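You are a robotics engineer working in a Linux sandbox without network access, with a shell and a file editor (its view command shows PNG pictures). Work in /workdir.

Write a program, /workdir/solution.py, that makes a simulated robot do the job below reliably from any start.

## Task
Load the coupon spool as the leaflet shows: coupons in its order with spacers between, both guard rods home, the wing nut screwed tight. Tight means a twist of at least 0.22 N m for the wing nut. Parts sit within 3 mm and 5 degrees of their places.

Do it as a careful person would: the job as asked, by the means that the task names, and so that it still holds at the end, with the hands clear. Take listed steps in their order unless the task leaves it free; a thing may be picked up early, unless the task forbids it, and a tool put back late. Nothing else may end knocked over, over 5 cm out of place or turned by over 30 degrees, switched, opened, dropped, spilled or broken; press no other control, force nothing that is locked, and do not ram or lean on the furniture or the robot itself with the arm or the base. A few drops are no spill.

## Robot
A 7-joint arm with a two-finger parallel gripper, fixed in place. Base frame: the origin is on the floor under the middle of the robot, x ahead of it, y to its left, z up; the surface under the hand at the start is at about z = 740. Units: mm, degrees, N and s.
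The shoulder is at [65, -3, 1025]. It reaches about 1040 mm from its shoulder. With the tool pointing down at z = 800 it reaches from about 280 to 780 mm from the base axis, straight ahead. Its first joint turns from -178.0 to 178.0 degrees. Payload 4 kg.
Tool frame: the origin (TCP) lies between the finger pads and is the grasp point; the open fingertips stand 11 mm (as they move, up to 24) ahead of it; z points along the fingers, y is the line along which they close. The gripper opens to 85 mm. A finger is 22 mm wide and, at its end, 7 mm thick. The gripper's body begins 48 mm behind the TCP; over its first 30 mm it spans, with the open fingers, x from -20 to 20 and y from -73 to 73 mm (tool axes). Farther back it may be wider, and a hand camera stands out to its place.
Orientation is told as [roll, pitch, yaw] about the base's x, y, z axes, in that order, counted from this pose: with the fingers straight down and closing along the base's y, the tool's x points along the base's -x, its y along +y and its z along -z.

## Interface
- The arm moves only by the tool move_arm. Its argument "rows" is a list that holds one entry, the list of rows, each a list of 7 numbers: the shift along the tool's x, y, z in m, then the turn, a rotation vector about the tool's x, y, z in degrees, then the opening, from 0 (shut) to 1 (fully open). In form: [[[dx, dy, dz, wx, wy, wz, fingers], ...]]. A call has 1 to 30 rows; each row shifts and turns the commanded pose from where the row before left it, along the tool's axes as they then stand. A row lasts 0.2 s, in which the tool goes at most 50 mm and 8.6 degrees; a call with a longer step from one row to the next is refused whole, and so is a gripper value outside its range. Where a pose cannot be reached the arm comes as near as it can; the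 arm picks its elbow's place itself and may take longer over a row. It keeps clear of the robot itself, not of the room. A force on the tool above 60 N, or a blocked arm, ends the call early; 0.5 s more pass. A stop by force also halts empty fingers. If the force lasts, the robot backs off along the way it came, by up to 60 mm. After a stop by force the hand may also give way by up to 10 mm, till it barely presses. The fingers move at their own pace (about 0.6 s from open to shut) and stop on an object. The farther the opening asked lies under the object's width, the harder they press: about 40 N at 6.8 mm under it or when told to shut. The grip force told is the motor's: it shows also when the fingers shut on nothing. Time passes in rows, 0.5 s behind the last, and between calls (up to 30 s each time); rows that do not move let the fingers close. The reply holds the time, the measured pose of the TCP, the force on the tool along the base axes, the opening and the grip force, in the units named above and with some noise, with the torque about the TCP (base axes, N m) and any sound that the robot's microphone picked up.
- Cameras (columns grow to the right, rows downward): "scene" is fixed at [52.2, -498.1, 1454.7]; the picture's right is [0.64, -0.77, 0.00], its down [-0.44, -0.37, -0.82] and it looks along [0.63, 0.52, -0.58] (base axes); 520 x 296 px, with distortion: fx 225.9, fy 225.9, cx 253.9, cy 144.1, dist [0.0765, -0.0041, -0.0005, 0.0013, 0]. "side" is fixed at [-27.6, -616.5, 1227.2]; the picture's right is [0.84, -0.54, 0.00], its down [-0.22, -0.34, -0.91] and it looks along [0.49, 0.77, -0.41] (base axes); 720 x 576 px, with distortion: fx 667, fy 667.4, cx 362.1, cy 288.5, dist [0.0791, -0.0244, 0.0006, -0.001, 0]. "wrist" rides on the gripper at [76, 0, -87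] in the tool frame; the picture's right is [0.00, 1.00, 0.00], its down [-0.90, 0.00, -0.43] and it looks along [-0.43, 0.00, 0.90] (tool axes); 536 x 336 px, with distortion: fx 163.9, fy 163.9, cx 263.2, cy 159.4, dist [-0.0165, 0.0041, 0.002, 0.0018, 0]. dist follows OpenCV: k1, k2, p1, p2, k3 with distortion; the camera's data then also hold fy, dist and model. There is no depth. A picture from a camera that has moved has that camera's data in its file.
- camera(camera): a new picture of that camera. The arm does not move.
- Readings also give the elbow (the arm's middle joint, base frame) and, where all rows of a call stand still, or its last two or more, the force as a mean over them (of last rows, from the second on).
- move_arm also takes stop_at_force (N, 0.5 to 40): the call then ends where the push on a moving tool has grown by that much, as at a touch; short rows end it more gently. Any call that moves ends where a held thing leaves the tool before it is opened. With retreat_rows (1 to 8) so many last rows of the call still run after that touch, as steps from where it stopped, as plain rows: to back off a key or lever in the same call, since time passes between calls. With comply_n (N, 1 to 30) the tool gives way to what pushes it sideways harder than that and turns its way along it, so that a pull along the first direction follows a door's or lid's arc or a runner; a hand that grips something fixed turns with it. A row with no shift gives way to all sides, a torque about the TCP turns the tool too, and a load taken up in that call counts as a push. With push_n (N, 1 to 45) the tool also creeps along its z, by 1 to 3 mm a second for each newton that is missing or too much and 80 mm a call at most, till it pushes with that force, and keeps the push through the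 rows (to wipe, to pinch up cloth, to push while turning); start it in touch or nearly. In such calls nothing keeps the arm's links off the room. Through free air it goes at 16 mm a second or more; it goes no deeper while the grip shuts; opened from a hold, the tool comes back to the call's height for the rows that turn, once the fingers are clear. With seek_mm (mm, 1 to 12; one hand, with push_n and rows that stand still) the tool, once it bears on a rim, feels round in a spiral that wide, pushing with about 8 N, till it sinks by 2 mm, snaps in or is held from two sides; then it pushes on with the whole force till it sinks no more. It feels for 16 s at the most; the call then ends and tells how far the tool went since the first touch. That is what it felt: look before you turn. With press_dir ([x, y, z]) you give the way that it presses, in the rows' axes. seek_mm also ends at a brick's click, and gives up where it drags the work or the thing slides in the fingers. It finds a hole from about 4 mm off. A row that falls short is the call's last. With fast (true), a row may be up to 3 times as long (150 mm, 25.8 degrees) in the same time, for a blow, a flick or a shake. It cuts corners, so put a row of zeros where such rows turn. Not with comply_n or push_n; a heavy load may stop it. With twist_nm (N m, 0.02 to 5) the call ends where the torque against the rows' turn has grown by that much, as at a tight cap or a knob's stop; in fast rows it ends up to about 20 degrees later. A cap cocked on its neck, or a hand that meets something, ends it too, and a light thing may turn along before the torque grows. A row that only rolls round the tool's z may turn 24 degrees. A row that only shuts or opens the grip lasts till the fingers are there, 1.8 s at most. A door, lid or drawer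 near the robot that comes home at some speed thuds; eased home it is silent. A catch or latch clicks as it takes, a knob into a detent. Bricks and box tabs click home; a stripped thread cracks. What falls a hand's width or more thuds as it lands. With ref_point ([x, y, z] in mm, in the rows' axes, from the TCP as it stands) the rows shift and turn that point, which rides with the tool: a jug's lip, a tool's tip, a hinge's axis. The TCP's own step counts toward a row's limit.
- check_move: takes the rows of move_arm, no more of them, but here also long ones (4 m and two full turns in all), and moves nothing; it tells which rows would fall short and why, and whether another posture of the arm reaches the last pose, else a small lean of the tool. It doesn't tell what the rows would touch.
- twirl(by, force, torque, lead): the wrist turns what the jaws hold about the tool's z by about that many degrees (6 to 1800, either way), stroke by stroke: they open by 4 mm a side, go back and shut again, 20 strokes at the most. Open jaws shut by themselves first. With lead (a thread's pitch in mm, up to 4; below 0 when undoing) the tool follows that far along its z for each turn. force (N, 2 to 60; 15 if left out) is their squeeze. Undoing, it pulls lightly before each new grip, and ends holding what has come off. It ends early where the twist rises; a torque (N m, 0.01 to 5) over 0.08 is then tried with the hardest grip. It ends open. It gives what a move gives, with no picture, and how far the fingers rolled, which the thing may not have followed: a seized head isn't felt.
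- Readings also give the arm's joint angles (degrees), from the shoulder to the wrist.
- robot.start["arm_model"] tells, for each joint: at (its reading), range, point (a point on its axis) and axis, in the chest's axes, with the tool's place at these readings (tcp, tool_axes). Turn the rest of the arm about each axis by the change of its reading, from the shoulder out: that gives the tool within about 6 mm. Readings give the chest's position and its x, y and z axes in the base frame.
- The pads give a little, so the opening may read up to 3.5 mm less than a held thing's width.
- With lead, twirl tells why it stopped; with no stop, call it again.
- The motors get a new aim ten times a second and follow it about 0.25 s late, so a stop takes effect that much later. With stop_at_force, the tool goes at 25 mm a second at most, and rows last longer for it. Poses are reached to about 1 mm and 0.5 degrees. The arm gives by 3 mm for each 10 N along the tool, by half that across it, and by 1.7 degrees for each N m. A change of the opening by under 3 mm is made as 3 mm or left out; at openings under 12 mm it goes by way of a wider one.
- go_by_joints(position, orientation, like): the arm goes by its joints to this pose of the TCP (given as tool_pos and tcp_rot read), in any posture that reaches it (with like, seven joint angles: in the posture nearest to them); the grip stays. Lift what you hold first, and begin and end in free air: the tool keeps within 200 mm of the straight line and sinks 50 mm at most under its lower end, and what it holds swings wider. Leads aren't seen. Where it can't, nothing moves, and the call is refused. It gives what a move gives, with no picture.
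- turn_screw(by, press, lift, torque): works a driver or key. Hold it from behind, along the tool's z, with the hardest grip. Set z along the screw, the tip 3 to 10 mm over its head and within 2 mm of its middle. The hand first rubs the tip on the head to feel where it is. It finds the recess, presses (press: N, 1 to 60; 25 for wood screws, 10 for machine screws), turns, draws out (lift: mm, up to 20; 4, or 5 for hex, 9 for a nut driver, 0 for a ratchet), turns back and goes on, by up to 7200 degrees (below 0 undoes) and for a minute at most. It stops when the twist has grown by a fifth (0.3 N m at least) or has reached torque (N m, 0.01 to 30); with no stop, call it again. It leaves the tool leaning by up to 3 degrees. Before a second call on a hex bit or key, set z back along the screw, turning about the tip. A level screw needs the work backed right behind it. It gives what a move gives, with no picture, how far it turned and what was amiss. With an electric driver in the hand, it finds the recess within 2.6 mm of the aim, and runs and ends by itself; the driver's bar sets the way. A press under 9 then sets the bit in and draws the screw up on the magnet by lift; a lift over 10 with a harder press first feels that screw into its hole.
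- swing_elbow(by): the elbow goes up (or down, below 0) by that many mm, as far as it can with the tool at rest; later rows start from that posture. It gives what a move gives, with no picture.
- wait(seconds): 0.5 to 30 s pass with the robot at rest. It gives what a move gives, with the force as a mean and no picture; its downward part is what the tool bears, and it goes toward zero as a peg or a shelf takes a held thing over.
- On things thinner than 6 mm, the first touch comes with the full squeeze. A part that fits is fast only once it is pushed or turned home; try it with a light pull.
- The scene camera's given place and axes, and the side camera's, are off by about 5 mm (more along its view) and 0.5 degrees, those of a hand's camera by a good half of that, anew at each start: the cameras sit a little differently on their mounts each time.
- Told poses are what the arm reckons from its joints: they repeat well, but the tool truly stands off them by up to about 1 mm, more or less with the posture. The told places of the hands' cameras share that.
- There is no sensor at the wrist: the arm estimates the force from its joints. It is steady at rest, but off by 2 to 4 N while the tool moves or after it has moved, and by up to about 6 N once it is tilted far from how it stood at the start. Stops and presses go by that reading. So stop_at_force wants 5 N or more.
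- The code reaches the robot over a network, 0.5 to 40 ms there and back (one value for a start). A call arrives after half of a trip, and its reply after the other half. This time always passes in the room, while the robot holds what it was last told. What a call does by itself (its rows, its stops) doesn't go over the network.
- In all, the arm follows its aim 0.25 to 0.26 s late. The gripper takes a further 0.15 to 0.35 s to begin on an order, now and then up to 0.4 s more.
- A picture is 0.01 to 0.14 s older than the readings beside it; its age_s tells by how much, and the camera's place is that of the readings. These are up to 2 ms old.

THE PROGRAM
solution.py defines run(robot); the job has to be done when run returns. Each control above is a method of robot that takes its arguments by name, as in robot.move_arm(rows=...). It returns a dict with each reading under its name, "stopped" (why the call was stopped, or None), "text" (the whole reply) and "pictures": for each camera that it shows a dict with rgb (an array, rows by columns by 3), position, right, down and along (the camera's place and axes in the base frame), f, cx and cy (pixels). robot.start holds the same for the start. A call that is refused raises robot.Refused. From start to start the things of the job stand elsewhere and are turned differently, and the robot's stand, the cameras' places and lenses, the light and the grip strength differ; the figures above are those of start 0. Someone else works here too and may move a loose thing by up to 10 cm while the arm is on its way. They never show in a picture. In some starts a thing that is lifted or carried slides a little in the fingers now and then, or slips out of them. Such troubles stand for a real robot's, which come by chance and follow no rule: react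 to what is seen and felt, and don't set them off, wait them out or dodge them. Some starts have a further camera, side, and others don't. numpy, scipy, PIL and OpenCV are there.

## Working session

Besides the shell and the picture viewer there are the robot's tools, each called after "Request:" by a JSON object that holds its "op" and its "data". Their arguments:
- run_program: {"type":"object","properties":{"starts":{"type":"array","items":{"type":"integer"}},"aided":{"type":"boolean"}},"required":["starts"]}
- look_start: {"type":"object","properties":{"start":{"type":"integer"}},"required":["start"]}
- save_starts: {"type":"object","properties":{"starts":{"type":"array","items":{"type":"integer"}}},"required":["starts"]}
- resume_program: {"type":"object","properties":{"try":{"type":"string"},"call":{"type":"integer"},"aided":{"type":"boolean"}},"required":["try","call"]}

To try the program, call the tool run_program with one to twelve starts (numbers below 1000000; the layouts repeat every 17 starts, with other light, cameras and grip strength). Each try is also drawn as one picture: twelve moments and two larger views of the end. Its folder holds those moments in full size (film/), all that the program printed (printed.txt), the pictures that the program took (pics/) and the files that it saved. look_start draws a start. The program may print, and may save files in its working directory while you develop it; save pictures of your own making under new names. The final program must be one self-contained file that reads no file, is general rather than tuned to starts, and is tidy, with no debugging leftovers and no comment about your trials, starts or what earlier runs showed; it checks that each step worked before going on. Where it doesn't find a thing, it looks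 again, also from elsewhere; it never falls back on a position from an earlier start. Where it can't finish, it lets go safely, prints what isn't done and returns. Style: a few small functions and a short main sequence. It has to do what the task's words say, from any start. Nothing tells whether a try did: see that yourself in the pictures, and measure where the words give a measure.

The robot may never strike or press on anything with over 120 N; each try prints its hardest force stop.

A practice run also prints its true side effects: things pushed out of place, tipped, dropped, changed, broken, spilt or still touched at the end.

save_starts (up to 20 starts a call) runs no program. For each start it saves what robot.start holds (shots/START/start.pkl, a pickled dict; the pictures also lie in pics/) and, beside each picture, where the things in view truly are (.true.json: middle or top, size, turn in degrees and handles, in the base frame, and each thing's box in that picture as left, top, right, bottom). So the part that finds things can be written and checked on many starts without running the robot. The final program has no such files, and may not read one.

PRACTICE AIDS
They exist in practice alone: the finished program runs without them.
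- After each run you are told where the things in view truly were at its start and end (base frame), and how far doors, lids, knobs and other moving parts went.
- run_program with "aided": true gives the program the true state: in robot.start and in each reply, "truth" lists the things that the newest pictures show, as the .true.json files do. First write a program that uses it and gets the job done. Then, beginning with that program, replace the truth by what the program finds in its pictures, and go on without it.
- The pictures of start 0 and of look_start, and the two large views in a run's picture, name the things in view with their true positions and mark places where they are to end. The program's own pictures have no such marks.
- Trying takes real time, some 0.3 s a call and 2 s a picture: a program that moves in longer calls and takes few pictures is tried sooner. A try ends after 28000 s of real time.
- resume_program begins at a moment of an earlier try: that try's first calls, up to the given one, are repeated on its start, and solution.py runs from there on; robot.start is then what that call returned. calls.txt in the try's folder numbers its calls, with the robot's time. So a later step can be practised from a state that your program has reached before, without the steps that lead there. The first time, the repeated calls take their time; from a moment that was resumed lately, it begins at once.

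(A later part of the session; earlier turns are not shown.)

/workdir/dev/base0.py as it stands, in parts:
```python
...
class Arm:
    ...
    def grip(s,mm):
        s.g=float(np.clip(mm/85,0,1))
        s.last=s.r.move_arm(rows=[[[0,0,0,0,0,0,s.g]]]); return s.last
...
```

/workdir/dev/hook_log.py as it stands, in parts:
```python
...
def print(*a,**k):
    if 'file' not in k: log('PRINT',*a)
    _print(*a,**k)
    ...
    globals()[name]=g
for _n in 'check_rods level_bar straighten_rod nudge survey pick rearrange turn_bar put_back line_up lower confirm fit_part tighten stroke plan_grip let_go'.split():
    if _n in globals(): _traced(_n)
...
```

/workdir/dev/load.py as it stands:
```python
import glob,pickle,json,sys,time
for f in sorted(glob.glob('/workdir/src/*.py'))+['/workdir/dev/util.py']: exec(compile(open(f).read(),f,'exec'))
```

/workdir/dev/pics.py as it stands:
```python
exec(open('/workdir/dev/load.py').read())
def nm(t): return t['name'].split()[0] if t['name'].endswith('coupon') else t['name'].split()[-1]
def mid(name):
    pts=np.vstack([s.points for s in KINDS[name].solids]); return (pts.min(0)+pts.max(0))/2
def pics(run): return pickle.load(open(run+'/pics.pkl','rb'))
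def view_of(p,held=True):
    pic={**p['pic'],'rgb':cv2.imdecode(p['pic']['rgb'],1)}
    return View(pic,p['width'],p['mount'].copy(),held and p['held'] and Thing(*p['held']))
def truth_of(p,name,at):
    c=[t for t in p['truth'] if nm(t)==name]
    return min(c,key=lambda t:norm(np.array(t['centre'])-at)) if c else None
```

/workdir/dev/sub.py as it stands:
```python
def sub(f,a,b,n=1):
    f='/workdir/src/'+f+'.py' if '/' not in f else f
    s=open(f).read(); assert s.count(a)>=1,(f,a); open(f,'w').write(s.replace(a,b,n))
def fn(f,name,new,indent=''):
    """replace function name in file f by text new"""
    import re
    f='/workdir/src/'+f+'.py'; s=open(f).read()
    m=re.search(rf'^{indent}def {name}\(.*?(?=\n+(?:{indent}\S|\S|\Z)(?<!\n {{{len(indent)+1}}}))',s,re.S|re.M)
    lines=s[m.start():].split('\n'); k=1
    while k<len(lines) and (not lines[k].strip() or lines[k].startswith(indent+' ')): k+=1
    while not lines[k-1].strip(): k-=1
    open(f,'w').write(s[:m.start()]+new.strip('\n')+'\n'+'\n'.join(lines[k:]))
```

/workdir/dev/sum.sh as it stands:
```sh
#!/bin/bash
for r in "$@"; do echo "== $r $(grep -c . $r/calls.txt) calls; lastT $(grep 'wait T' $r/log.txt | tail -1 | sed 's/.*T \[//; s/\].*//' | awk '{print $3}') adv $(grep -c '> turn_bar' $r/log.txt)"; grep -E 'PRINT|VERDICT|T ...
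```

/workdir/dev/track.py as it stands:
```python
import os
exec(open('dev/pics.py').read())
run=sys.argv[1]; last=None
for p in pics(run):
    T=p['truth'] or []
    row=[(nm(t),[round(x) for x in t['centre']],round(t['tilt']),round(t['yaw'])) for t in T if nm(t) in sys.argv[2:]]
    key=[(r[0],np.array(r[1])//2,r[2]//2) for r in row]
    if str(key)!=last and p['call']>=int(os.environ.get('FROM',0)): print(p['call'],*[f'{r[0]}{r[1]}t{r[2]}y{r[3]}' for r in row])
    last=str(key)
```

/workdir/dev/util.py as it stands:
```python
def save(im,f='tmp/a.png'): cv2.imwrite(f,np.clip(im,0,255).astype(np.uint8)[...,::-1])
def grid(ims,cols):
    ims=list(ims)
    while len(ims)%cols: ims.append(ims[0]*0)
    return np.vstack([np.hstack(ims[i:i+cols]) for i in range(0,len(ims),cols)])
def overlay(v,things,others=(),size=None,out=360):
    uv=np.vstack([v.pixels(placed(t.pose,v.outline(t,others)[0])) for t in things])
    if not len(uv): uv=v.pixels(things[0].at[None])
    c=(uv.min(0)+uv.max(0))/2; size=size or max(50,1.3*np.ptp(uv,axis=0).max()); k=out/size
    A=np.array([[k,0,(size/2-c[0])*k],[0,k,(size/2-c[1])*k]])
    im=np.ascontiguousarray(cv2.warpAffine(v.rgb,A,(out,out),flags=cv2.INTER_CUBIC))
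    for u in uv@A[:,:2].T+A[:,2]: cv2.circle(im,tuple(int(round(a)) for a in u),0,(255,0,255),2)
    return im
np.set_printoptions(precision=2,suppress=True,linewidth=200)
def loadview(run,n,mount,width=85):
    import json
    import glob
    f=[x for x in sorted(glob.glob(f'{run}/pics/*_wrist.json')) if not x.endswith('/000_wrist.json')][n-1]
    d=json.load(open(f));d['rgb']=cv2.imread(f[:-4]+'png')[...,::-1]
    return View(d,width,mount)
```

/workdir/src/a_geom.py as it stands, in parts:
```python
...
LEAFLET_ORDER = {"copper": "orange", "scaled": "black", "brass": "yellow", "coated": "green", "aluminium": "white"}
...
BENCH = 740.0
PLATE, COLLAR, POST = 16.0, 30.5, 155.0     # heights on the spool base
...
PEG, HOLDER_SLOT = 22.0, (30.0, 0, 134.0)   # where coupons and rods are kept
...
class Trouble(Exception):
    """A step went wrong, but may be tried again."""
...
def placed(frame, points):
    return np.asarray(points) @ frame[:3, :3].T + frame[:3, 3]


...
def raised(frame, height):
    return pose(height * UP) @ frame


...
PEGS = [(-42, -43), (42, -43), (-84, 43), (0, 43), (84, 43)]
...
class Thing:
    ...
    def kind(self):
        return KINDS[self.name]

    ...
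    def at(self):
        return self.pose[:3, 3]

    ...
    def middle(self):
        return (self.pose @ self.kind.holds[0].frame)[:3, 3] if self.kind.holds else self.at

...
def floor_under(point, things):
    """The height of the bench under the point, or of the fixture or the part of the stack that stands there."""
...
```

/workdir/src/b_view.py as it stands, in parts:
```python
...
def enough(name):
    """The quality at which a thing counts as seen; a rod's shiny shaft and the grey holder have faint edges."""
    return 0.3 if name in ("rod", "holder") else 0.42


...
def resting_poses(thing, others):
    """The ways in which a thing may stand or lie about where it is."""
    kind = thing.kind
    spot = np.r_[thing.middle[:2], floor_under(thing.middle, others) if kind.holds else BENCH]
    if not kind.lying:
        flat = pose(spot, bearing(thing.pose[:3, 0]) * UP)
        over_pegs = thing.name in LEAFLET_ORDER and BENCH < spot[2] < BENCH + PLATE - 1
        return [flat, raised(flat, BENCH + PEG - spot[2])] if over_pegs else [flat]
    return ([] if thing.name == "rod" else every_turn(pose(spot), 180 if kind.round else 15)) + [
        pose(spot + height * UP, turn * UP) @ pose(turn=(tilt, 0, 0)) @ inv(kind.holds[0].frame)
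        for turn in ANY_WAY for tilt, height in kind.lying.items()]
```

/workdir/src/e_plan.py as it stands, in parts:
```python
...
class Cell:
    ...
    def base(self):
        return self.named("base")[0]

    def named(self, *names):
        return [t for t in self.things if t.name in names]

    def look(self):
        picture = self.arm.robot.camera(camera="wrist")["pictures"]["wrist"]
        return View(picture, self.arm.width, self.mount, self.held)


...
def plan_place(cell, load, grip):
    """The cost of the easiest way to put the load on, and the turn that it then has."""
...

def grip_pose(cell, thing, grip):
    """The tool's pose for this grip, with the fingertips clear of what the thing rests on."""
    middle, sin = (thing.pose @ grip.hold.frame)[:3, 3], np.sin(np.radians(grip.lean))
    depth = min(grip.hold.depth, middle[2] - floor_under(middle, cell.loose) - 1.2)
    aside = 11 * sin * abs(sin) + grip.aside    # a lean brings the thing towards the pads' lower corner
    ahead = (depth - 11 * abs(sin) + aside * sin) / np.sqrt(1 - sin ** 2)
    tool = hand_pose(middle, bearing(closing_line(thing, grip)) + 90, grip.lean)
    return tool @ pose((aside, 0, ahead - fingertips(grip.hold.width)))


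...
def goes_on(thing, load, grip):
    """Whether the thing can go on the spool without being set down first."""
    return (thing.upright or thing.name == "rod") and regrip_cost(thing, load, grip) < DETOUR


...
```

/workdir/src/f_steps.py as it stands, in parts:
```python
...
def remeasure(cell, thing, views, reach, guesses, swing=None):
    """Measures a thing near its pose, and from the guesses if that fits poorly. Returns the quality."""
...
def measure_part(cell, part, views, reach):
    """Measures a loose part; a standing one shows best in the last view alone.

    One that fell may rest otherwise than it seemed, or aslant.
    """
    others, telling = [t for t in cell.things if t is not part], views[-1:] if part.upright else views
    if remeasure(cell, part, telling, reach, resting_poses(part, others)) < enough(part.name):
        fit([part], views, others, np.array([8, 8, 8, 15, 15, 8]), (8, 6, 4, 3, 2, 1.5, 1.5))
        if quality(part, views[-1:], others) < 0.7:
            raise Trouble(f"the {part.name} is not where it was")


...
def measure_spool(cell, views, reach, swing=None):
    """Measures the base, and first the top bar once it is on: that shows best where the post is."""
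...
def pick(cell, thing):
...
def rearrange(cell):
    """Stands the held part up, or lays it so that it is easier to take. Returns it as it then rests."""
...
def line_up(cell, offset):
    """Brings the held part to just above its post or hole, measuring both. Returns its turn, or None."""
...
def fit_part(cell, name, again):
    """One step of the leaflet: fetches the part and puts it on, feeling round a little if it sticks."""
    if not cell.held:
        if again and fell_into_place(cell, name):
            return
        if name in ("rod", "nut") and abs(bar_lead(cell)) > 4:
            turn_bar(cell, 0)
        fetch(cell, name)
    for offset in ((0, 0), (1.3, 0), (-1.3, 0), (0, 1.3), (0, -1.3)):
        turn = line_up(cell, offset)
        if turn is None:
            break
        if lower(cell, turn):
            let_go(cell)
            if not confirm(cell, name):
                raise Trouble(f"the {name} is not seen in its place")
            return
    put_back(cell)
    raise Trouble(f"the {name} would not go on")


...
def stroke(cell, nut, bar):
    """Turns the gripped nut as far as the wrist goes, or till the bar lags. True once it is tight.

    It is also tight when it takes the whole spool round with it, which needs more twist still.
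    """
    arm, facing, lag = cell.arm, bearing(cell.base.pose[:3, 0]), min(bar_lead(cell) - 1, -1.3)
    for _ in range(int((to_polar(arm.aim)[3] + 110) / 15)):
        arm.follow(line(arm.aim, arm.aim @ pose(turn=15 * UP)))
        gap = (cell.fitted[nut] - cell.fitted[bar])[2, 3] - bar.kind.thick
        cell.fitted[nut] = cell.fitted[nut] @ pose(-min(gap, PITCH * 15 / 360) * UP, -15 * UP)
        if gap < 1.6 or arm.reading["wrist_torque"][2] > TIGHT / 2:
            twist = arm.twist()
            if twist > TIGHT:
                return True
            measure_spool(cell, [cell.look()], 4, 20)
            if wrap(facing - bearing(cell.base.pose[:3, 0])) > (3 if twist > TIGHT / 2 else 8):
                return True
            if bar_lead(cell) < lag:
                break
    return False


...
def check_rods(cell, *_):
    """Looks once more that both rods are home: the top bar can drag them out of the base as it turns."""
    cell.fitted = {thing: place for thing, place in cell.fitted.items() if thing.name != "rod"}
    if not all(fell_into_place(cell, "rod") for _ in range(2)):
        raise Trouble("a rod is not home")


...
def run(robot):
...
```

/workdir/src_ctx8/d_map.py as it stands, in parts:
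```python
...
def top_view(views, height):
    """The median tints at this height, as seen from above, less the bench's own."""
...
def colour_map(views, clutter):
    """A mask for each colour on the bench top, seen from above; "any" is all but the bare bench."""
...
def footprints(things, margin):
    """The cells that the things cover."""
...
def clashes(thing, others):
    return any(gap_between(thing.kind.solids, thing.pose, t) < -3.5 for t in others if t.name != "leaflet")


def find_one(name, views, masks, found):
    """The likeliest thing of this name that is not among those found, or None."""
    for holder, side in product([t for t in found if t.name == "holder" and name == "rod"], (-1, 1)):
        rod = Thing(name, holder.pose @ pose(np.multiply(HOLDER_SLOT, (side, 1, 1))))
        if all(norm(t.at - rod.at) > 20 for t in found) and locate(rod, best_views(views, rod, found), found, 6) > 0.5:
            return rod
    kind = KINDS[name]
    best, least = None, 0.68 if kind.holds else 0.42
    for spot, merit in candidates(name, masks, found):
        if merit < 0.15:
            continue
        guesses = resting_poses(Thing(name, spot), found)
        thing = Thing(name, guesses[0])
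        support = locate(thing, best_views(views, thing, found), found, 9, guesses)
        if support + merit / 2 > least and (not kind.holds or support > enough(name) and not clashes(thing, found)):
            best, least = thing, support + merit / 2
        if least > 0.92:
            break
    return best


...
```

```bash
cd /workdir && dev/sum.sh runs/046_* | grep -E '==|VERDICT'; awk '/> fit_part brass/{f=1} f' runs/046_start178/log.txt | grep -vE 'swing|mv (1[0-9]|2[0-9]|30) ' | cut -c1-250 | head -50; python3 dev/track.py runs/046_start178 brass coated | head
```

```text
== runs/046_start153 609 calls; lastT 0.53 adv 1
[609] VERDICT cop773 spa783 sca792 spa801 bra811 spa820 coa830 spa839 alu849 spa858 bar870y-1 nut887 rod819/1.6 rod819/0.7 base [476.0, 111.0, 817.0] -103.0
== runs/046_start154 714 calls; lastT 0.72 adv 2
[714] VERDICT cop773 spa783 sca792 spa801 bra811 spa820 coa830 spa839 alu849 spa858 bar870y0 nut887 rod819/1.3 rod819/1.1 base [468.0, 369.0, 817.0] 38.0
== runs/046_start161 761 calls; lastT 0.73 adv 1
[761] VERDICT cop773 spa783 sca792 spa801 bra811 spa820 coa830 spa839 alu849 spa858t180 bar870y-1 nut887 rod819/1.5 rod819/0.9 base [443.0, 398.0, 817.0] 161.0
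== runs/046_start162 676 calls; lastT 0.9 adv 1
[676] VERDICT cop773 spa783 sca792 spa801 bra811 spa820 coa830 spa839 alu849 spa858 bar870y0 nut887 rod819/1.4 rod819/0.6 base [539.0, 416.0, 817.0] -132.0
== runs/046_start163 676 calls; lastT 0.9 adv 2
[676] VERDICT cop773 spa783 sca792 spa802 bra811 spa820 coa830 spa839 alu849 spa858 bar870y-1 nut887 rod819/0.6 rod819/1.5 base [418.0, 340.0, 817.0] 22.0
== runs/046_start164 710 calls; lastT 0.86 adv 1
[710] VERDICT cop773 spa783 sca792 spa801 bra811 spa820 coa830 spa839 alu849 spa858 bar870y-1 nut887 rod819/1.6 rod819/0.7 base [384.0, 365.0, 817.0] -77.0
== runs/046_start167 635 calls; lastT 0.63 adv 1
[635] VERDICT cop773 spa783 sca792 spa802 bra811 spa820 coa830 spa839 alu849 spa858 bar870y-1 nut887 rod819/0.5 rod819/1.2 base [420.0, 415.0, 817.0] 119.0
== runs/046_start168 677 calls; lastT 0.87 adv 1
[677] VERDICT cop773 spa783 sca792 spa802 bra811 spa820 coa830 spa839 alu849 spa858 bar870y-1 nut887 rod819/1.5 rod819/1.1 base [471.0, 431.0, 817.0] 21.0
== runs/046_start178 500 calls; lastT  adv 0
[500] VERDICT cop773 spa783 sca792 spa802 coa811t180 spa821 base [443.0, 397.0, 817.0] 164.0
== runs/046_start179 864 calls; lastT 0.7 adv 1
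[864] VERDICT cop773 spa783 sca792 spa801 bra811 spa820 coa830 spa839 alu849 spa858 bar870y-1 nut887 rod819/1.1 rod819/0.4 base [538.0, 416.0, 817.0] -130.0
[106] > fit_part brass False
[106] > pick brass
[106] > plan_grip brass
[106] < plan_grip (48, array([0. , 0. , 2.5]), 345, 0, 16, 0)
[108]   q brass 1.00 at [175.57 550.53 762.  ] tilt 0.0 yaw 0.0 err [-0.43  0.53  0.51] true tilt 0 yaw 113.0 
[109]     mv 5  [175.5, 550.0, 809.8] [0.0, -0.1, -104.9] F [-1.3, -0.2, -3.2] T -0.14 w 64.5 0.2 j [72, 48, -10, 79, 10, 54, -10] t 183.3 
[110]   q brass 0.69 at [175.57 550.33 762.  ] tilt 0.0 yaw -0.0 err [-0.43  0.33  0.51] true tilt 0 yaw 113.0 
[110]   q brass 0.69 at [175.57 550.33 762.  ] tilt 0.0 yaw -0.0 err [-0.43  0.33  0.51] true tilt 0 yaw 113.0 
[111]     mv 2  [175.7, 550.2, 805.8] [0.0, -0.1, -104.9] F [0.0, -1.6, 0.9] T 0.05 w 64.5 0.0 j [72, 49, -10, 79, 10, 53, -10] t 184.4 
[112]     mv 7 {'stop_at_force': 7} [175.9, 550.4, 777.4] [0.0, -0.1, -104.9] F [1.1, 1.3, -0.9] T 0.17 w 64.5 0.0 j [73, 51, -10, 80, 10, 50, -10] t 186.3 
[113]     mv 1  [175.9, 550.5, 777.8] [0.0, -0.1, -104.9] F [1.7, 1.1, -0.2] T 0.18 w 49.5 18.0 j [73, 51, -10, 80, 10, 50, -10] t 187.7 
[114]     mv 7  [176.0, 550.7, 822.6] [0.0, -0.1, -104.9] F [-1.2, -0.7, -1.0] T 0.11 w 49.5 18.4 j [72, 47, -10, 78, 9, 55, -10] t 189.6 
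[114] > line_up (0, 0)
[115]   TEXT ['heard: thud']
[115] PRINT Trouble with the brass: the part slipped out of the fingers
[115] > survey 1
[135] found base[443, 398, 740] board[270, 544, 740] holder[684, 293, 740] leaflet[583, 557, 740] 
[143] found brass[281, 518, 762] aluminium[253, 583, 762] bar[294, 266, 740] nut[569, 332, 749]L spacer[428, 160, 740] spacer[544, 82, 740] spacer[499, 100, 740] rod[662, 311, 874] rod[712, 277, 874] MISSING
[143] > fit_part brass True
[143] > confirm brass 0.42
[145]   q base 0.87 at [443.11 397.29 740.  ] tilt 0.0 yaw -16.3 err [0.11 0.29 6.75] true tilt 0 yaw 164.0 
[145]   q brass 0.39 at [445.27 400.2  808.5 ] tilt 0.0 yaw -17.5 err [ 169.27 -121.8    59.01] true tilt 0 yaw 123.0 
[148]   q base 0.80 at [442.97 397.71 740.  ] tilt 0.0 yaw -16.3 err [-0.03  0.7   6.75] true tilt 0 yaw 164.0 
[148]   q brass 0.47 at [439.85 400.38 808.5 ] tilt 0.0 yaw -16.5 err [ 163.85 -121.62   59.01] true tilt 0 yaw 123.0 
[148] < confirm False
[148] > pick brass
[148] > plan_grip brass
[148] < plan_grip (48, array([0. , 0. , 2.5]), 300, 0, 16, 0)
[150]   q brass 0.83 at [283.3 519.1 762. ] tilt 0.0 yaw 1.0 err [ 7.3  -2.9  12.51] true tilt 0 yaw 123.0 
[150]   q base 0.84 at [443.37 397.15 740.  ] tilt 0.0 yaw -16.4 err [0.37 0.14 6.75] true tilt 0 yaw 164.0 
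[151]     mv 5  [283.7, 519.0, 809.6] [0.2, -0.1, -149.0] F [-1.2, 1.0, -2.0] T -0.03 w 64.5 0.1 j [70, 48, 6, 78, -5, 54, -32] t 266.2 
[152]   q brass 0.45 at [283.45 519.02 762.  ] tilt 0.0 yaw 2.6 err [ 7.45 -2.98 12.51] true tilt 0 yaw 123.0 
[152]   q brass 0.47 at [283.52 519.02 762.  ] tilt 0.0 yaw 2.4 err [ 7.52 -2.98 12.51] true tilt 0 yaw 123.0 
[153]     mv 2  [283.5, 518.9, 806.0] [0.2, -0.1, -147.5] F [-0.1, 0.4, 1.2] T 0.12 w 64.5 0.1 j [69, 48, 5, 79, -5, 53, -31] t 267.2 
[154]     mv 7 {'stop_at_force': 7} [283.7, 519.0, 778.2] [0.2, -0.1, -147.5] F [0.3, 0.9, -0.8] T 0.06 w 64.5 0.2 j [69, 51, 5, 80, -5, 50, -31] t 269.2 
[155]     mv 1  [283.7, 519.0, 778.4] [0.1, -0.1, -147.5] F [0.0, 0.1, -0.3] T 0.06 w 49.5 19.1 j [69, 51, 5, 80, -5, 50, -31] t 270.5 
[156]     mv 7  [283.2, 519.2, 822.7] [0.2, -0.1, -147.5] F [-1.2, -0.4, -4.5] T 0.07 w 49.5 18.6 j [69, 47, 5, 78, -4, 56, -31] t 272.4 
[156] > line_up (0, 0)
[158]   q base 0.95 at [443.12 397.12 740.  ] tilt 0.0 yaw -16.2 err [0.12 0.12 6.75] true tilt 0 yaw 164.0 
[158]   q brass 0.55 at [494.13 398.07 931.03] tilt 5.4 yaw 13.9 err [ 218.29 -123.76  181.53] true tilt 0 yaw 123.0 HELD
[158]   q brass 0.85 at [492.72 396.97 924.65] tilt 0.6 yaw 14.0 err [ 216.7  -125.05  175.16] true tilt 0 yaw 123.0 HELD
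[159]     mv 3  [443.9, 397.6, 939.8] [0.0, -0.8, -136.3] F [2.2, 0.3, -3.7] T 0.11 w 49.5 18.8 j [48, 38, 4, 71, -3, 71, 0] t 277.1 
[160]     mv 3  [443.9, 397.1, 925.7] [-0.1, -0.8, -136.3] F [1.1, -0.4, -0.4] T 0.15 w 49.5 18.8 j [48, 39, 4, 73, -3, 69, 0] t 278.3 
[161]   q base 0.91 at [443.04 397.14 740.  ] tilt 0.0 yaw -16.2 err [0.04 0.14 6.75] true tilt 0 yaw 164.0 
[162]     mv 2  [443.6, 398.3, 922.5] [0.0, -0.8, -136.3] F [1.3, -0.3, -1.6] T 0.14 w 49.5 18.6 j [48, 39, 4, 73, -3, 69, 0] t 279.4 
[162] < line_up 30
[162] > lower 30
[163] < lower True
[163] > let_go
[164]     mv 1  [444.0, 397.9, 848.5] [-0.1, -0.8, -136.3] F [-0.8, -1.5, 1.4] T 0.15 w 60.5 0.1 j [48, 44, 3, 79, -3, 58, 0] t 284.6 
2 brass[176, 550, 764]t0y113 coated[325, 519, 764]t0y113
117 brass[276, 522, 752]t0y123 coated[283, 518, 757]t180y70
158 brass[276, 522, 752]t0y123 coated[492, 396, 927]t180y81
161 brass[276, 522, 752]t0y123 coated[443, 396, 905]t179y81
167 brass[276, 522, 752]t0y123 coated[444, 397, 811]t180y79
```

```bash
cd /workdir && awk '/> tighten/{f=1} f' runs/046_start154/log.txt | grep -E 'wait T|q base|> |PRINT|q bar' | cut -c1-130 | tail -60 | head -45
```

```text
[626]   q bar 0.82 at [467.19 369.52 865.48] tilt 0.0 yaw -125.4 err [ 0.19 -0.48  0.49] true tilt 0 yaw -125.0 
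[626]   q base 0.83 at [467.13 369.57 739.99] tilt 0.0 yaw -125.7 err [0.13 0.58 6.74] true tilt 0 yaw 54.0 
[628]     wait T [-0.18, 0.38, -0.07] F [0.2, 1.2, -0.3]
[629]   q bar 0.78 at [467.27 369.14 865.48] tilt 0.0 yaw -125.7 err [ 0.27 -0.86  0.49] true tilt 0 yaw -126.0 
[629]   q base 0.89 at [467.11 369.29 739.99] tilt 0.0 yaw -125.8 err [0.12 0.3  6.74] true tilt 0 yaw 54.0 
[631]     wait T [-0.14, 0.05, -0.08] F [1.2, 1.9, 0.5]
[632]   q bar 0.80 at [467.09 369.26 865.48] tilt 0.0 yaw -125.8 err [ 0.09 -0.74  0.49] true tilt 0 yaw -126.0 
[632]   q base 0.91 at [466.98 369.41 739.99] tilt 0.0 yaw -125.8 err [-0.02  0.42  6.74] true tilt 0 yaw 54.0 
[634]   q bar 0.83 at [467.46 369.38 865.47] tilt 0.0 yaw -125.9 err [ 0.46 -0.62  0.48] true tilt 0 yaw -126.0 
[634]   q base 0.92 at [467.15 369.5  739.99] tilt 0.0 yaw -125.8 err [0.15 0.51 6.74] true tilt 0 yaw 54.0 
[636] > stroke nut bar
[638]     wait T [0.06, -0.1, -0.1] F [0.2, 0.5, 0.4]
[639]   q bar 0.86 at [467.12 369.2  865.47] tilt 0.0 yaw -125.9 err [ 0.12 -0.8   0.48] true tilt 0 yaw -126.0 
[639]   q base 0.90 at [467.24 368.61 739.99] tilt 0.0 yaw -126.0 err [ 0.24 -0.38  6.74] true tilt 0 yaw 54.0 
[641]     wait T [-0.13, -0.08, 0.14] F [0.0, 0.6, 0.3]
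[642]   q bar 0.85 at [467.2  369.26 865.47] tilt 0.0 yaw -125.9 err [ 0.2  -0.74  0.48] true tilt 0 yaw -126.0 
[642]   q base 0.88 at [467.41 368.78 739.99] tilt 0.0 yaw -125.9 err [ 0.41 -0.21  6.74] true tilt 0 yaw 54.0 
[644]     wait T [0.01, -0.03, 0.19] F [-0.1, 0.4, -0.3]
[645]   q bar 0.82 at [467.35 369.37 865.47] tilt 0.0 yaw -126.2 err [ 0.35 -0.63  0.48] true tilt 0 yaw -126.0 
[645]   q base 0.89 at [467.64 368.79 739.99] tilt 0.0 yaw -125.9 err [ 0.64 -0.2   6.74] true tilt 0 yaw 54.0 
[647]     wait T [0.16, 0.08, 0.18] F [-0.5, -0.6, -0.5]
[648]   q bar 0.79 at [467.25 369.74 865.47] tilt 0.0 yaw -126.7 err [ 0.25 -0.26  0.48] true tilt 0 yaw -126.0 
[648]   q base 0.91 at [467.68 369.23 739.99] tilt 0.0 yaw -125.8 err [0.68 0.23 6.74] true tilt 0 yaw 54.0 
[650]     wait T [0.03, -0.02, 0.34] F [-0.6, -0.4, 0.1]
[651]   q bar 0.76 at [467.1  370.03 865.47] tilt 0.0 yaw -126.8 err [0.1  0.03 0.48] true tilt 0 yaw -127.0 
[651]   q base 0.87 at [467.54 369.3  739.99] tilt 0.0 yaw -125.8 err [0.54 0.31 6.74] true tilt 0 yaw 54.0 
[653]     wait T [-0.01, 0.43, 0.19] F [1.2, 0.4, 0.3]
[654]   q bar 0.91 at [467.11 369.54 865.47] tilt 0.0 yaw -127.3 err [ 0.11 -0.46  0.48] true tilt 0 yaw -127.0 
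[654]   q base 0.87 at [467.36 368.81 739.99] tilt 0.0 yaw -125.8 err [ 0.36 -0.18  6.74] true tilt 0 yaw 54.0 
[656]   q bar 0.88 at [467.27 369.6  865.47] tilt 0.0 yaw -127.2 err [ 0.27 -0.39  0.48] true tilt 0 yaw -127.0 
[656]   q base 0.91 at [467.43 368.87 739.99] tilt 0.0 yaw -125.9 err [ 0.44 -0.12  6.74] true tilt 0 yaw 54.0 
[656] > turn_bar 2.5
[663]   q bar 0.75 at [467.02 369.67 865.47] tilt 0.0 yaw -126.7 err [ 0.02 -0.33  0.48] true tilt 0 yaw -126.0 
[663]   q base 0.91 at [467.43 368.9  739.99] tilt 0.0 yaw -126.0 err [ 0.43 -0.09  6.74] true tilt 0 yaw 54.0 
[665] > stroke nut bar
[667]     wait T [-0.04, 0.27, -0.01] F [-3.7, 0.0, 0.0]
[668]   q bar 0.72 at [467.   369.73 865.47] tilt 0.0 yaw -126.5 err [-0.   -0.27  0.48] true tilt 0 yaw -126.0 
[668]   q base 0.88 at [467.45 369.21 739.99] tilt 0.0 yaw -125.8 err [0.46 0.22 6.74] true tilt 0 yaw 54.0 
[670]     wait T [0.1, 0.16, -0.04] F [-3.6, 1.7, -0.3]
[671]   q bar 0.89 at [467.07 369.52 865.47] tilt 0.0 yaw -126.6 err [ 0.07 -0.48  0.48] true tilt 0 yaw -126.0 
[671]   q base 0.89 at [467.57 369.06 739.99] tilt 0.0 yaw -125.8 err [0.57 0.08 6.74] true tilt 0 yaw 54.0 
[673]     wait T [-0.27, 0.1, 0.6] F [0.7, 2.6, -0.5]
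[674]   q bar 0.93 at [468.11 369.43 865.47] tilt 0.0 yaw -129.0 err [0.11 0.43 0.48] true tilt 0 yaw -129.0 
[674]   q base 0.88 at [468.05 368.89 739.99] tilt 0.0 yaw -128.2 err [ 0.05 -0.1   6.74] true tilt 0 yaw 52.0 
[676]     wait T [-0.15, 0.21, 0.72] F [0.2, 1.7, -0.3]
```

```bash
cd /workdir && cat > /tmp/v.py <<'EOF'
exec(open('dev/pics.py').read())
P=pics('runs/046_start178'); ims=[]
for p in P:
    if p['call'] in (139,150,152,158):
        ims.append(cv2.imdecode(p['pic']['rgb'],1))
cv2.imwrite('tmp/v.png',cv2.resize(np.vstack([np.hstack(ims[:2]),np.hstack(ims[2:4])]),None,fx=1.5,fy=1.5)[...,::-1]) if len(ims)==4 else print([p['call'] for p in P if 120<p['call']<170])
EOF
python3 /tmp/v.py
```

```text
[121, 124, 127, 129, 131, 133, 135, 138, 140, 143, 145, 148, 150, 152, 158, 161, 167, 169]
```

```bash
cd /workdir && sed -i 's/(139,150/(135,150/' /tmp/v.py && python3 /tmp/v.py
```

```text
(no output)
```

View /workdir/tmp/v.png

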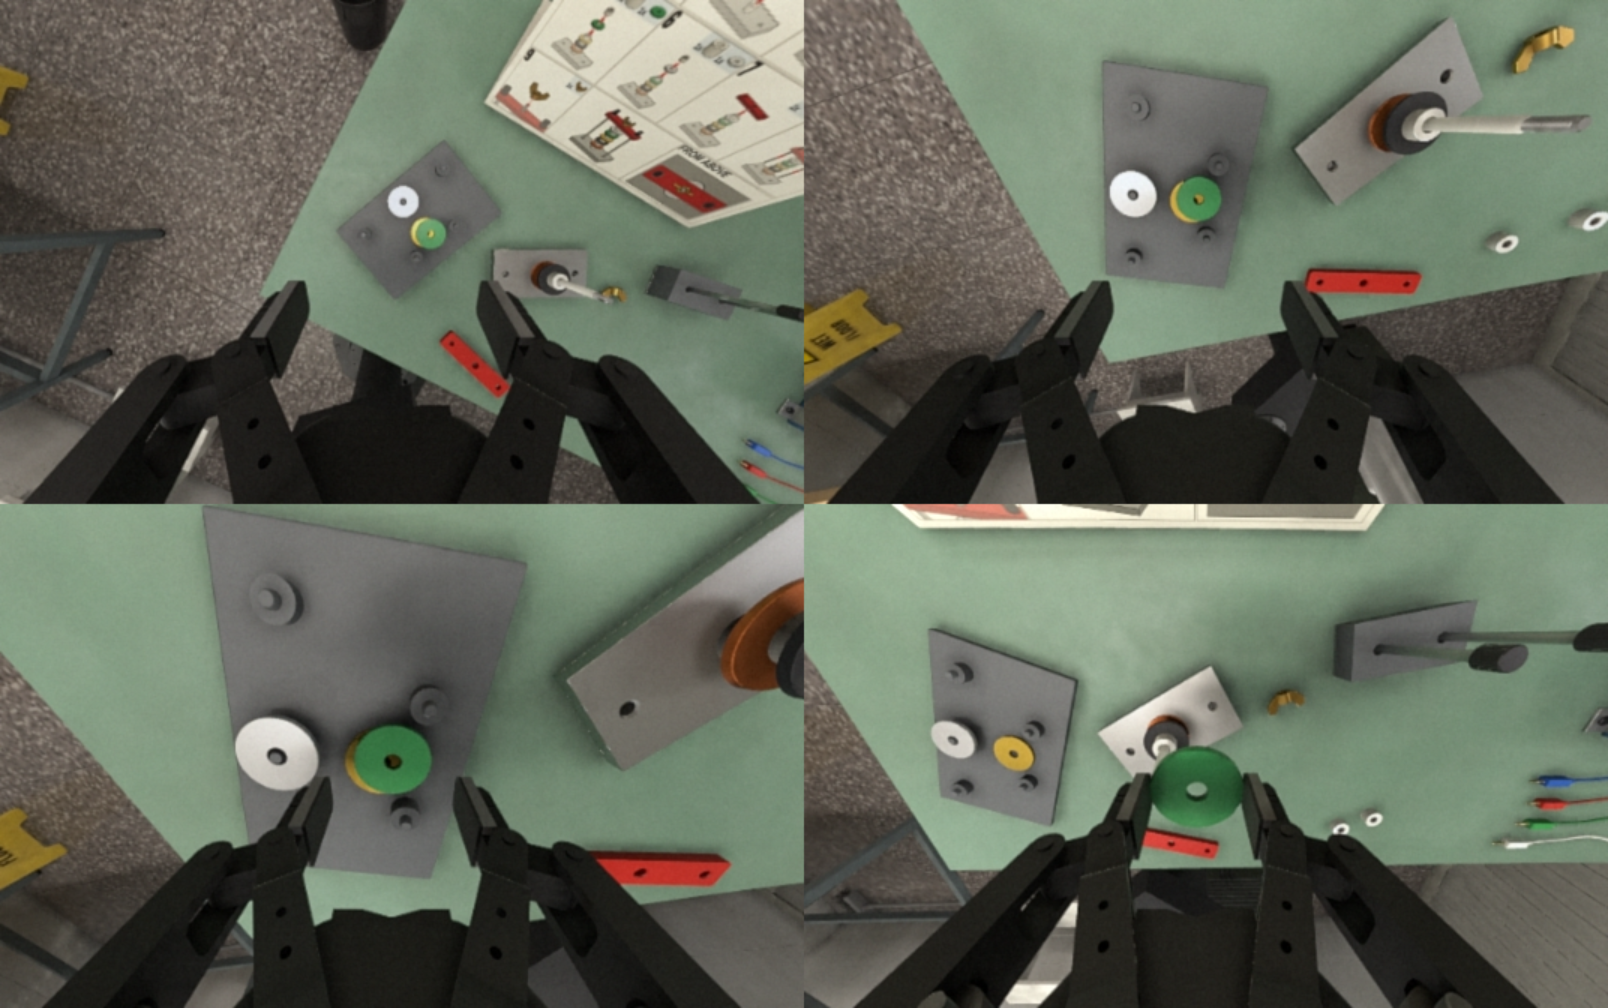

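```bash
cd /workdir && cat > /tmp/edit.py <<'EOF'
exec(open('/workdir/dev/sub.py').read())
sub('b_view','''        over_pegs = thing.name in LEAFLET_ORDER and BENCH < spot[2] < BENCH + PLATE - 1
        return [flat, raised(flat, BENCH + PEG - spot[2])] if over_pegs else [flat]
''','''        over_pegs = thing.name in LEAFLET_ORDER and BENCH < spot[2] < BENCH + PLATE - 1
        levels = [0, BENCH + PEG - spot[2]]     # on the board or on a peg, and either way perhaps on another coupon
        return [raised(flat, level + on) for level in levels for on in (0, kind.thick)] if over_pegs else [flat]
''')
sub('d_map','''def find_one(''','''def plausible(thing, masks, found):
    """Whether a part stands clear of what was found before, and a coupon shows its own colour above all others."""
    if thing.name in LEAFLET_ORDER:
        face = footprints([thing], 0)
        if max(LEAFLET_ORDER.values(), key=lambda colour: masks[colour][face].sum()) != thing.kind.colour:
            return False
    return not clashes(thing, found)


def find_one(''')
sub('d_map','''        if support + merit / 2 > least and (not kind.holds or support > enough(name) and not clashes(thing, found)):
''','''        seen = not kind.holds or support > enough(name) and plausible(thing, masks, found)
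        if seen and support + merit / 2 > least:
''')
sub('e_plan','''def grip_pose(cell, thing, grip):''','''def is_stray(cell, thing):
    """Whether this is a coupon that has come off its peg, and so may lie on top of another."""
    pegs = [placed(board.pose, (*peg, PEG)) for board in cell.named("board") for peg in PEGS]
    return thing.name in LEAFLET_ORDER and all(norm((thing.at - peg) * (1, 1, 2)) > 7 for peg in pegs)


def grip_pose(cell, thing, grip):''')
sub('e_plan','''    depth = min(grip.hold.depth, middle[2] - floor_under(middle, cell.loose) - 1.2)''',
'''    depth = min(2 if is_stray(cell, thing) else grip.hold.depth, middle[2] - floor_under(middle, cell.loose) - 1.2)''')
fn('f_steps','fetch','''
def uncover(cell, part):
    """Moves aside the stray coupons that lie on the part, or may do so if it was not found."""
    for stray in [t for t in cell.loose if is_stray(cell, t)]:
        if not part or stray.at[2] > part.at[2] + 2 and norm((stray.at - part.at)[:2]) < 45:
            pick(cell, stray)
            rearrange(cell)


def fetch(cell, name):
    """Picks up the part of this name that is nearest to the spool, so that it can go on."""
    part = min((t for t in cell.loose if t.name == name), key=lambda t: norm(t.at - cell.base.at), default=None)
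    uncover(cell, part)
    if not part:
        raise Trouble(f"the {name} was not found")
    for _ in range(4):
        pick(cell, part)
        if goes_on(part, cell.held, cell.grip) and plan_place(cell, cell.held, cell.grip)[0] < np.inf:
            return
        part = rearrange(cell)
    raise Trouble(f"the {name} cannot be brought upright")
''')
sub('f_steps','''        turn = line_up(cell, offset)
''','''        turn = line_up(cell, offset) if cell.held.name == name else None
''')
sub('f_steps','''    cell.fitted = {thing: place for thing, place in cell.fitted.items() if thing.name != "rod"}
''','''    measure_spool(cell, [cell.look()], 4, 20)
    cell.fitted = {thing: place for thing, place in cell.fitted.items() if thing.name != "rod"}
''')
sub('/workdir/dev/hook_log.py',"'check_rods level_bar","'check_rods level_bar")
EOF
python3 /tmp/edit.py; cat dev/test_survey.py; cat dev/replay.py
```

```text
# the first survey of each run, offline
import os; os.environ['OMP_NUM_THREADS']=os.environ['OPENBLAS_NUM_THREADS']='1'
exec(open('dev/pics.py').read())
from multiprocessing import Pool
cv2.setNumThreads(1)
def one(run):
    global view_from,overhead
    A=pics(run)[:12]; it=iter(A); t0=time.time()
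    class R: start=dict(tool_pos=[300,300,1000],tcp_rot=[0,0,0],width=85)
    cell=Cell(R)
    def view_from(cell,tool):
        v=view_of(next(it)); v.mount=cell.mount; return v
    try: survey(cell,0)
    except Trouble as t: return f'{run} {t}'
    tr={(nm(u),tuple(u['centre'])) for p in A for u in p['truth']}; out=[]
    for t in cell.loose:
        c=[norm((placed(t.pose,mid(t.name))-x)[:2]) for n,x in tr if n==t.name]
        if c and min(c)>3 and t.name!='leaflet': out.append(f'{t.name} {min(c):.0f}')
    miss=list(FIXTURES+STEPS)
    for t in cell.loose: miss.remove(t.name)
    return f'{run[5:]} missing {miss} off {out} free {len(cell.free)} {time.time()-t0:.0f}s'
with Pool(2) as p:
    for r in p.imap(one,sys.argv[1:]): print(r,flush=True)
# pictures of a clean run, by call number
exec(open('dev/pics.py').read())
def run_pics(run):
    calls=[int(l.split()[0]) for l in open(run+'/calls.txt') if l.split()[-1]=='camera']
    fs=[x for x in sorted(glob.glob(f'{run}/pics/*_wrist.json'),key=lambda f:int(f.split('/')[-1].split('_')[0])) if not x.endswith('/000_wrist.json')]
    return calls,fs
def rd(f):
    d=json.load(open(f)); d['rgb']=cv2.imread(f[:-4]+'png')[...,::-1]; return d
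def first_survey(run):
    global view_from
    calls,fs=run_pics(run); it=iter(fs)
    class R: start=dict(tool_pos=[300,300,1000],tcp_rot=[0,0,0],width=85)
    cell=Cell(R)
    def view_from(cell,tool): return View(rd(next(it)),85,cell.mount)
    survey(cell,0); return cell,dict(zip(calls,fs))
def put_on(cell,n):
    for name in STEPS[len(cell.fitted):n]:
        cell.loose.remove(next(t for t in cell.loose if t.name==name)) if any(t.name==name for t in cell.loose) else 0
        p=seat(cell,name)[0]; cell.fitted[Thing(name,cell.base.pose@p)]=p
```

```bash
cd /workdir && sed -i 's/    return f.{run\[5:\]} missing {miss} off {out} free {len(cell.free)} {time.time()-t0:.0f}s./    pegs=[placed(b.pose,(*p,PEG)) for b in cell.named("board") for p in PEGS]; C=cell.named(*LEAFLET_ORDER)\n    return f"{run[5:]} missing {miss} off {out} z {[int(t.at[2]) for t in C if abs(t.at[2]-762)>1]} peg {max(min(norm((t.at-p)[:2]) for p in pegs) for t in C):.1f} {time.time()-t0:.0f}s"/' dev/test_survey.py && tail -5 dev/test_survey.py && timeout 570 python3 dev/test_survey.py runs/046_* runs/045_* runs/040_* runs/038_*
```

```text
    for t in cell.loose: miss.remove(t.name)
    pegs=[placed(b.pose,(*p,PEG)) for b in cell.named("board") for p in PEGS]; C=cell.named(*LEAFLET_ORDER)
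    return f"{run[5:]} missing {miss} off {out} z {[int(t.at[2]) for t in C if abs(t.at[2]-762)>1]} peg {max(min(norm((t.at-p)[:2]) for p in pegs) for t in C):.1f} {time.time()-t0:.0f}s"
with Pool(2) as p:
    for r in p.imap(one,sys.argv[1:]): print(r,flush=True)
046_start153 missing [] off [] z [] peg 1.1 26s
046_start154 missing [] off [] z [] peg 1.1 27s
046_start161 missing [] off [] z [766] peg 0.9 26s
046_start162 missing [] off [] z [766, 766, 766] peg 0.6 27s
046_start163 missing ['brass'] off [] z [766] peg 0.8 25s
046_start164 missing ['brass'] off [] z [] peg 1.4 31s
046_start167 missing [] off ['rod 3'] z [766] peg 1.2 30s
046_start168 missing [] off [] z [766] peg 1.0 23s
046_start178 missing [] off [] z [766] peg 0.9 30s
046_start179 missing [] off [] z [766, 766] peg 1.0 25s
045_start136 missing [] off [] z [] peg 1.3 27s
045_start137 missing [] off [] z [] peg 1.3 25s
045_start138 missing [] off [] z [766, 766] peg 1.6 25s
045_start139 missing [] off [] z [766, 766, 766] peg 0.9 23s
045_start140 missing [] off [] z [766, 766] peg 1.5 28s
045_start141 missing [] off [] z [] peg 2.0 23s
045_start144 missing [] off [] z [766] peg 1.1 25s
045_start145 missing [] off [] z [766, 766] peg 1.0 25s
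045_start150 missing [] off [] z [766] peg 1.2 23s
045_start151 missing ['copper'] off [] z [766] peg 0.9 25s
040_start119 missing [] off [] z [] peg 1.4 23s
040_start120 missing [] off [] z [] peg 1.4 23s
040_start121 missing [] off [] z [766, 766] peg 1.8 25s
040_start122 missing [] off [] z [766, 766, 766] peg 0.7 25s
040_start123 missing [] off [] z [766, 766, 766] peg 1.6 23s
040_start124 missing [] off [] z [766, 766] peg 0.8 23s
040_start125 missing [] off [] z [] peg 1.0 24s
runs/040_start126 the pictures of the base do not agree
040_start127 missing [] off [] z [766] peg 0.9 27s
040_start128 missing [] off [] z [766, 766, 766] peg 0.9 23s
038_start110 missing [] off [] z [766] peg 1.1 21s
038_start111 missing [] off [] z [766, 766] peg 0.9 23s
038_start112 missing [] off [] z [766] peg 0.6 26s
038_start113 missing [] off [] z [766] peg 1.3 29s
038_start114 missing [] off [] z [766] peg 2.0 23s
038_start115 missing [] off [] z [766, 766] peg 0.8 25s
038_start116 missing [] off [] z [766] peg 0.9 24s
038_start117 missing [] off [] z [766] peg 1.4 20s
038_start118 missing [] off [] z [766] peg 1.0 26s
038_start97 missing [] off [] z [766] peg 0.9 25s
```

```bash
cd /workdir && cat > /tmp/edit.py <<'EOF'
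exec(open('/workdir/dev/sub.py').read())
sub('b_view','''        levels = [0, BENCH + PEG - spot[2]]     # on the board or on a peg, and either way perhaps on another coupon
        return [raised(flat, level + on) for level in levels for on in (0, kind.thick)] if over_pegs else [flat]
''','''        return [flat, raised(flat, BENCH + PEG - spot[2])] if over_pegs else [flat]
''')
s=open('/workdir/src/f_steps.py').read()
a=s.index('def uncover('); b=s.index('def fetch(')
open('/workdir/src/f_steps.py','w').write(s[:a]+s[b:])
fn('f_steps','fetch','''
def fetch(cell, name):
    """Picks up the part of this name that is nearest to the spool, so that it can go on."""
    parts = [t for t in cell.loose if t.name == name]
    if not parts:
        for stray in [t for t in cell.loose if is_stray(cell, t)]:      # the part may lie under it
            pick(cell, stray)
            rearrange(cell)
        raise Trouble(f"the {name} was not found")
    part = min(parts, key=lambda t: norm(t.at - cell.base.at))
    for _ in range(4):
        pick(cell, part)
        if goes_on(part, cell.held, cell.grip) and plan_place(cell, cell.held, cell.grip)[0] < np.inf:
            return
        part = rearrange(cell)
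    raise Trouble(f"the {name} cannot be brought upright")
''')
sub('f_steps','''    if remeasure(cell, part, telling, reach, resting_poses(part, others)) < enough(part.name):
''','''    guesses = resting_poses(part, others)
    guesses += [raised(guess, part.kind.thick) for guess in guesses if is_stray(cell, part)]
    if remeasure(cell, part, telling, reach, guesses) < enough(part.name):
''')
sub('e_plan','all(norm((thing.at - peg) * (1, 1, 2)) > 7 for peg in pegs)','all(norm(thing.at - peg) > 4.5 for peg in pegs)')
EOF
python3 /tmp/edit.py; cat > dev/test_colour.py <<'EOF'
# colour shares of the coupons in the first survey of each run
import os; os.environ['OMP_NUM_THREADS']=os.environ['OPENBLAS_NUM_THREADS']='1'
exec(open('dev/pics.py').read())
from multiprocessing import Pool
cv2.setNumThreads(1)
def one(run):
    try: A=pics(run)
    except Exception: return None
    if len(A)<14 or not A[13]['things']: return None
    mount=A[13]['mount']; V=[view_of(p) for p in A[:9]]
    for v in V: v.mount=mount
    tints=top_view(V,BENCH+15); masks=colour_map(V,None); out={}
    for n,q in A[13]['things']:
        if n in LEAFLET_ORDER:
            f=footprints([Thing(n,q)],0); out[n]=({c:round(masks[c][f].mean(),2) for c in masks if c not in('any','bulky') and masks[c][f].mean()>.08},np.nanmedian(tints[f],0))
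    return run[5:],out
with Pool(2) as p: R=[r for r in p.imap(one,sys.argv[1:]) if r]
pickle.dump(R,open('tmp/colours.pkl','wb'))
for n,c in LEAFLET_ORDER.items():
    L=sorted(((o[n][0].get(c,0),r,o[n]) for r,o in R if n in o),key=lambda x:x[0]); print(n,len(L))
    for x in L[:6]: print('  ',x[1],{k:float(v) for k,v in x[2][0].items()},x[2][1].round(2))
    T=np.array([x[2][1] for x in L]); print('  range',T.min(0).round(2),np.median(T,0).round(2),T.max(0).round(2))
EOF
timeout 570 python3 dev/test_colour.py runs/046_* runs/045_* runs/044_* runs/040_* runs/038_* runs/036_* runs/033_*
```

```text
copper 61
   045_start151 {'orange': 0.26, 'yellow': 0.66} [-0.05  0.4   0.45]
   046_start162 {'orange': 0.51, 'yellow': 0.42} [-0.05  0.47  0.44]
   045_start145 {'orange': 0.55, 'yellow': 0.39} [-0.04  0.47  0.46]
   038_start111 {'orange': 0.59, 'yellow': 0.37} [-0.06  0.49  0.49]
   044_start133 {'orange': 0.62, 'yellow': 0.32} [-0.05  0.49  0.5 ]
   040_start124 {'orange': 0.63, 'yellow': 0.31} [-0.05  0.52  0.54]
  range [-0.12  0.4   0.44] [-0.05  0.59  0.61] [0.01 0.67 0.71]
scaled 61
   046_start163 {'black': 0.94} [-0.17  0.17 -0.05]
   046_start164 {'black': 0.97} [-0.19  0.17 -0.04]
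   040_start122 {'black': 0.97} [-0.22  0.17 -0.06]
   040_start125 {'black': 0.97} [-0.2   0.18 -0.06]
   036_start91 {'black': 0.97} [-0.23  0.17 -0.06]
   033_start79 {'black': 0.97} [-0.17  0.18 -0.05]
  range [-0.25  0.15 -0.07] [-0.22  0.17 -0.05] [-0.17  0.18 -0.04]
brass 62
   046_start164 {'white': 0.63, 'yellow': 0.33} [0.13 0.14 0.2 ]
   046_start163 {'white': 0.63, 'yellow': 0.34} [0.18 0.16 0.23]
   033_start78 {'white': 0.44, 'yellow': 0.55} [0.19 0.14 0.29]
   044_start129 {'white': 0.38, 'yellow': 0.58} [0.15 0.17 0.27]
   038_start97 {'black': 0.15, 'yellow': 0.83} [0.03 0.24 0.6 ]
   033_start79 {'white': 0.16, 'yellow': 0.84} [0.1  0.21 0.37]
  range [-0.06  0.14  0.2 ] [0.04 0.26 0.6 ] [0.19 0.33 0.7 ]
coated 62
   046_start164 {'bench': 0.21, 'green': 0.75} [-0.04 -0.33  0.08]
   038_start115 {'bench': 0.25, 'green': 0.75} [-0.04 -0.3   0.07]
   033_start70 {'bench': 0.11, 'black': 0.14, 'green': 0.75} [-0.06 -0.39  0.07]
   046_start163 {'bench': 0.24, 'green': 0.76} [-0.02 -0.29  0.07]
   045_start138 {'bench': 0.1, 'black': 0.13, 'green': 0.76} [-0.05 -0.39  0.07]
   033_start79 {'bench': 0.22, 'green': 0.76} [-0.04 -0.33  0.07]
  range [-0.1  -0.43  0.06] [-0.06 -0.39  0.07] [-0.01 -0.28  0.08]
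aluminium 62
   040_start120 {'grey': 0.15, 'white': 0.66, 'black': 0.2} [ 0.07  0.16 -0.04]
   045_start137 {'grey': 0.17, 'white': 0.67, 'black': 0.16} [ 0.08  0.14 -0.06]
   036_start91 {'grey': 0.29, 'white': 0.67} [ 0.1   0.17 -0.06]
   033_start70 {'grey': 0.1, 'white': 0.69, 'black': 0.21} [ 0.13  0.15 -0.04]
   036_start97 {'grey': 0.12, 'white': 0.7, 'black': 0.19} [ 0.13  0.16 -0.01]
   033_start69 {'grey': 0.13, 'white': 0.7, 'black': 0.17} [ 0.09  0.17 -0.01]
  range [ 0.07  0.12 -0.09] [ 0.14  0.16 -0.04] [0.24 0.19 0.03]
```

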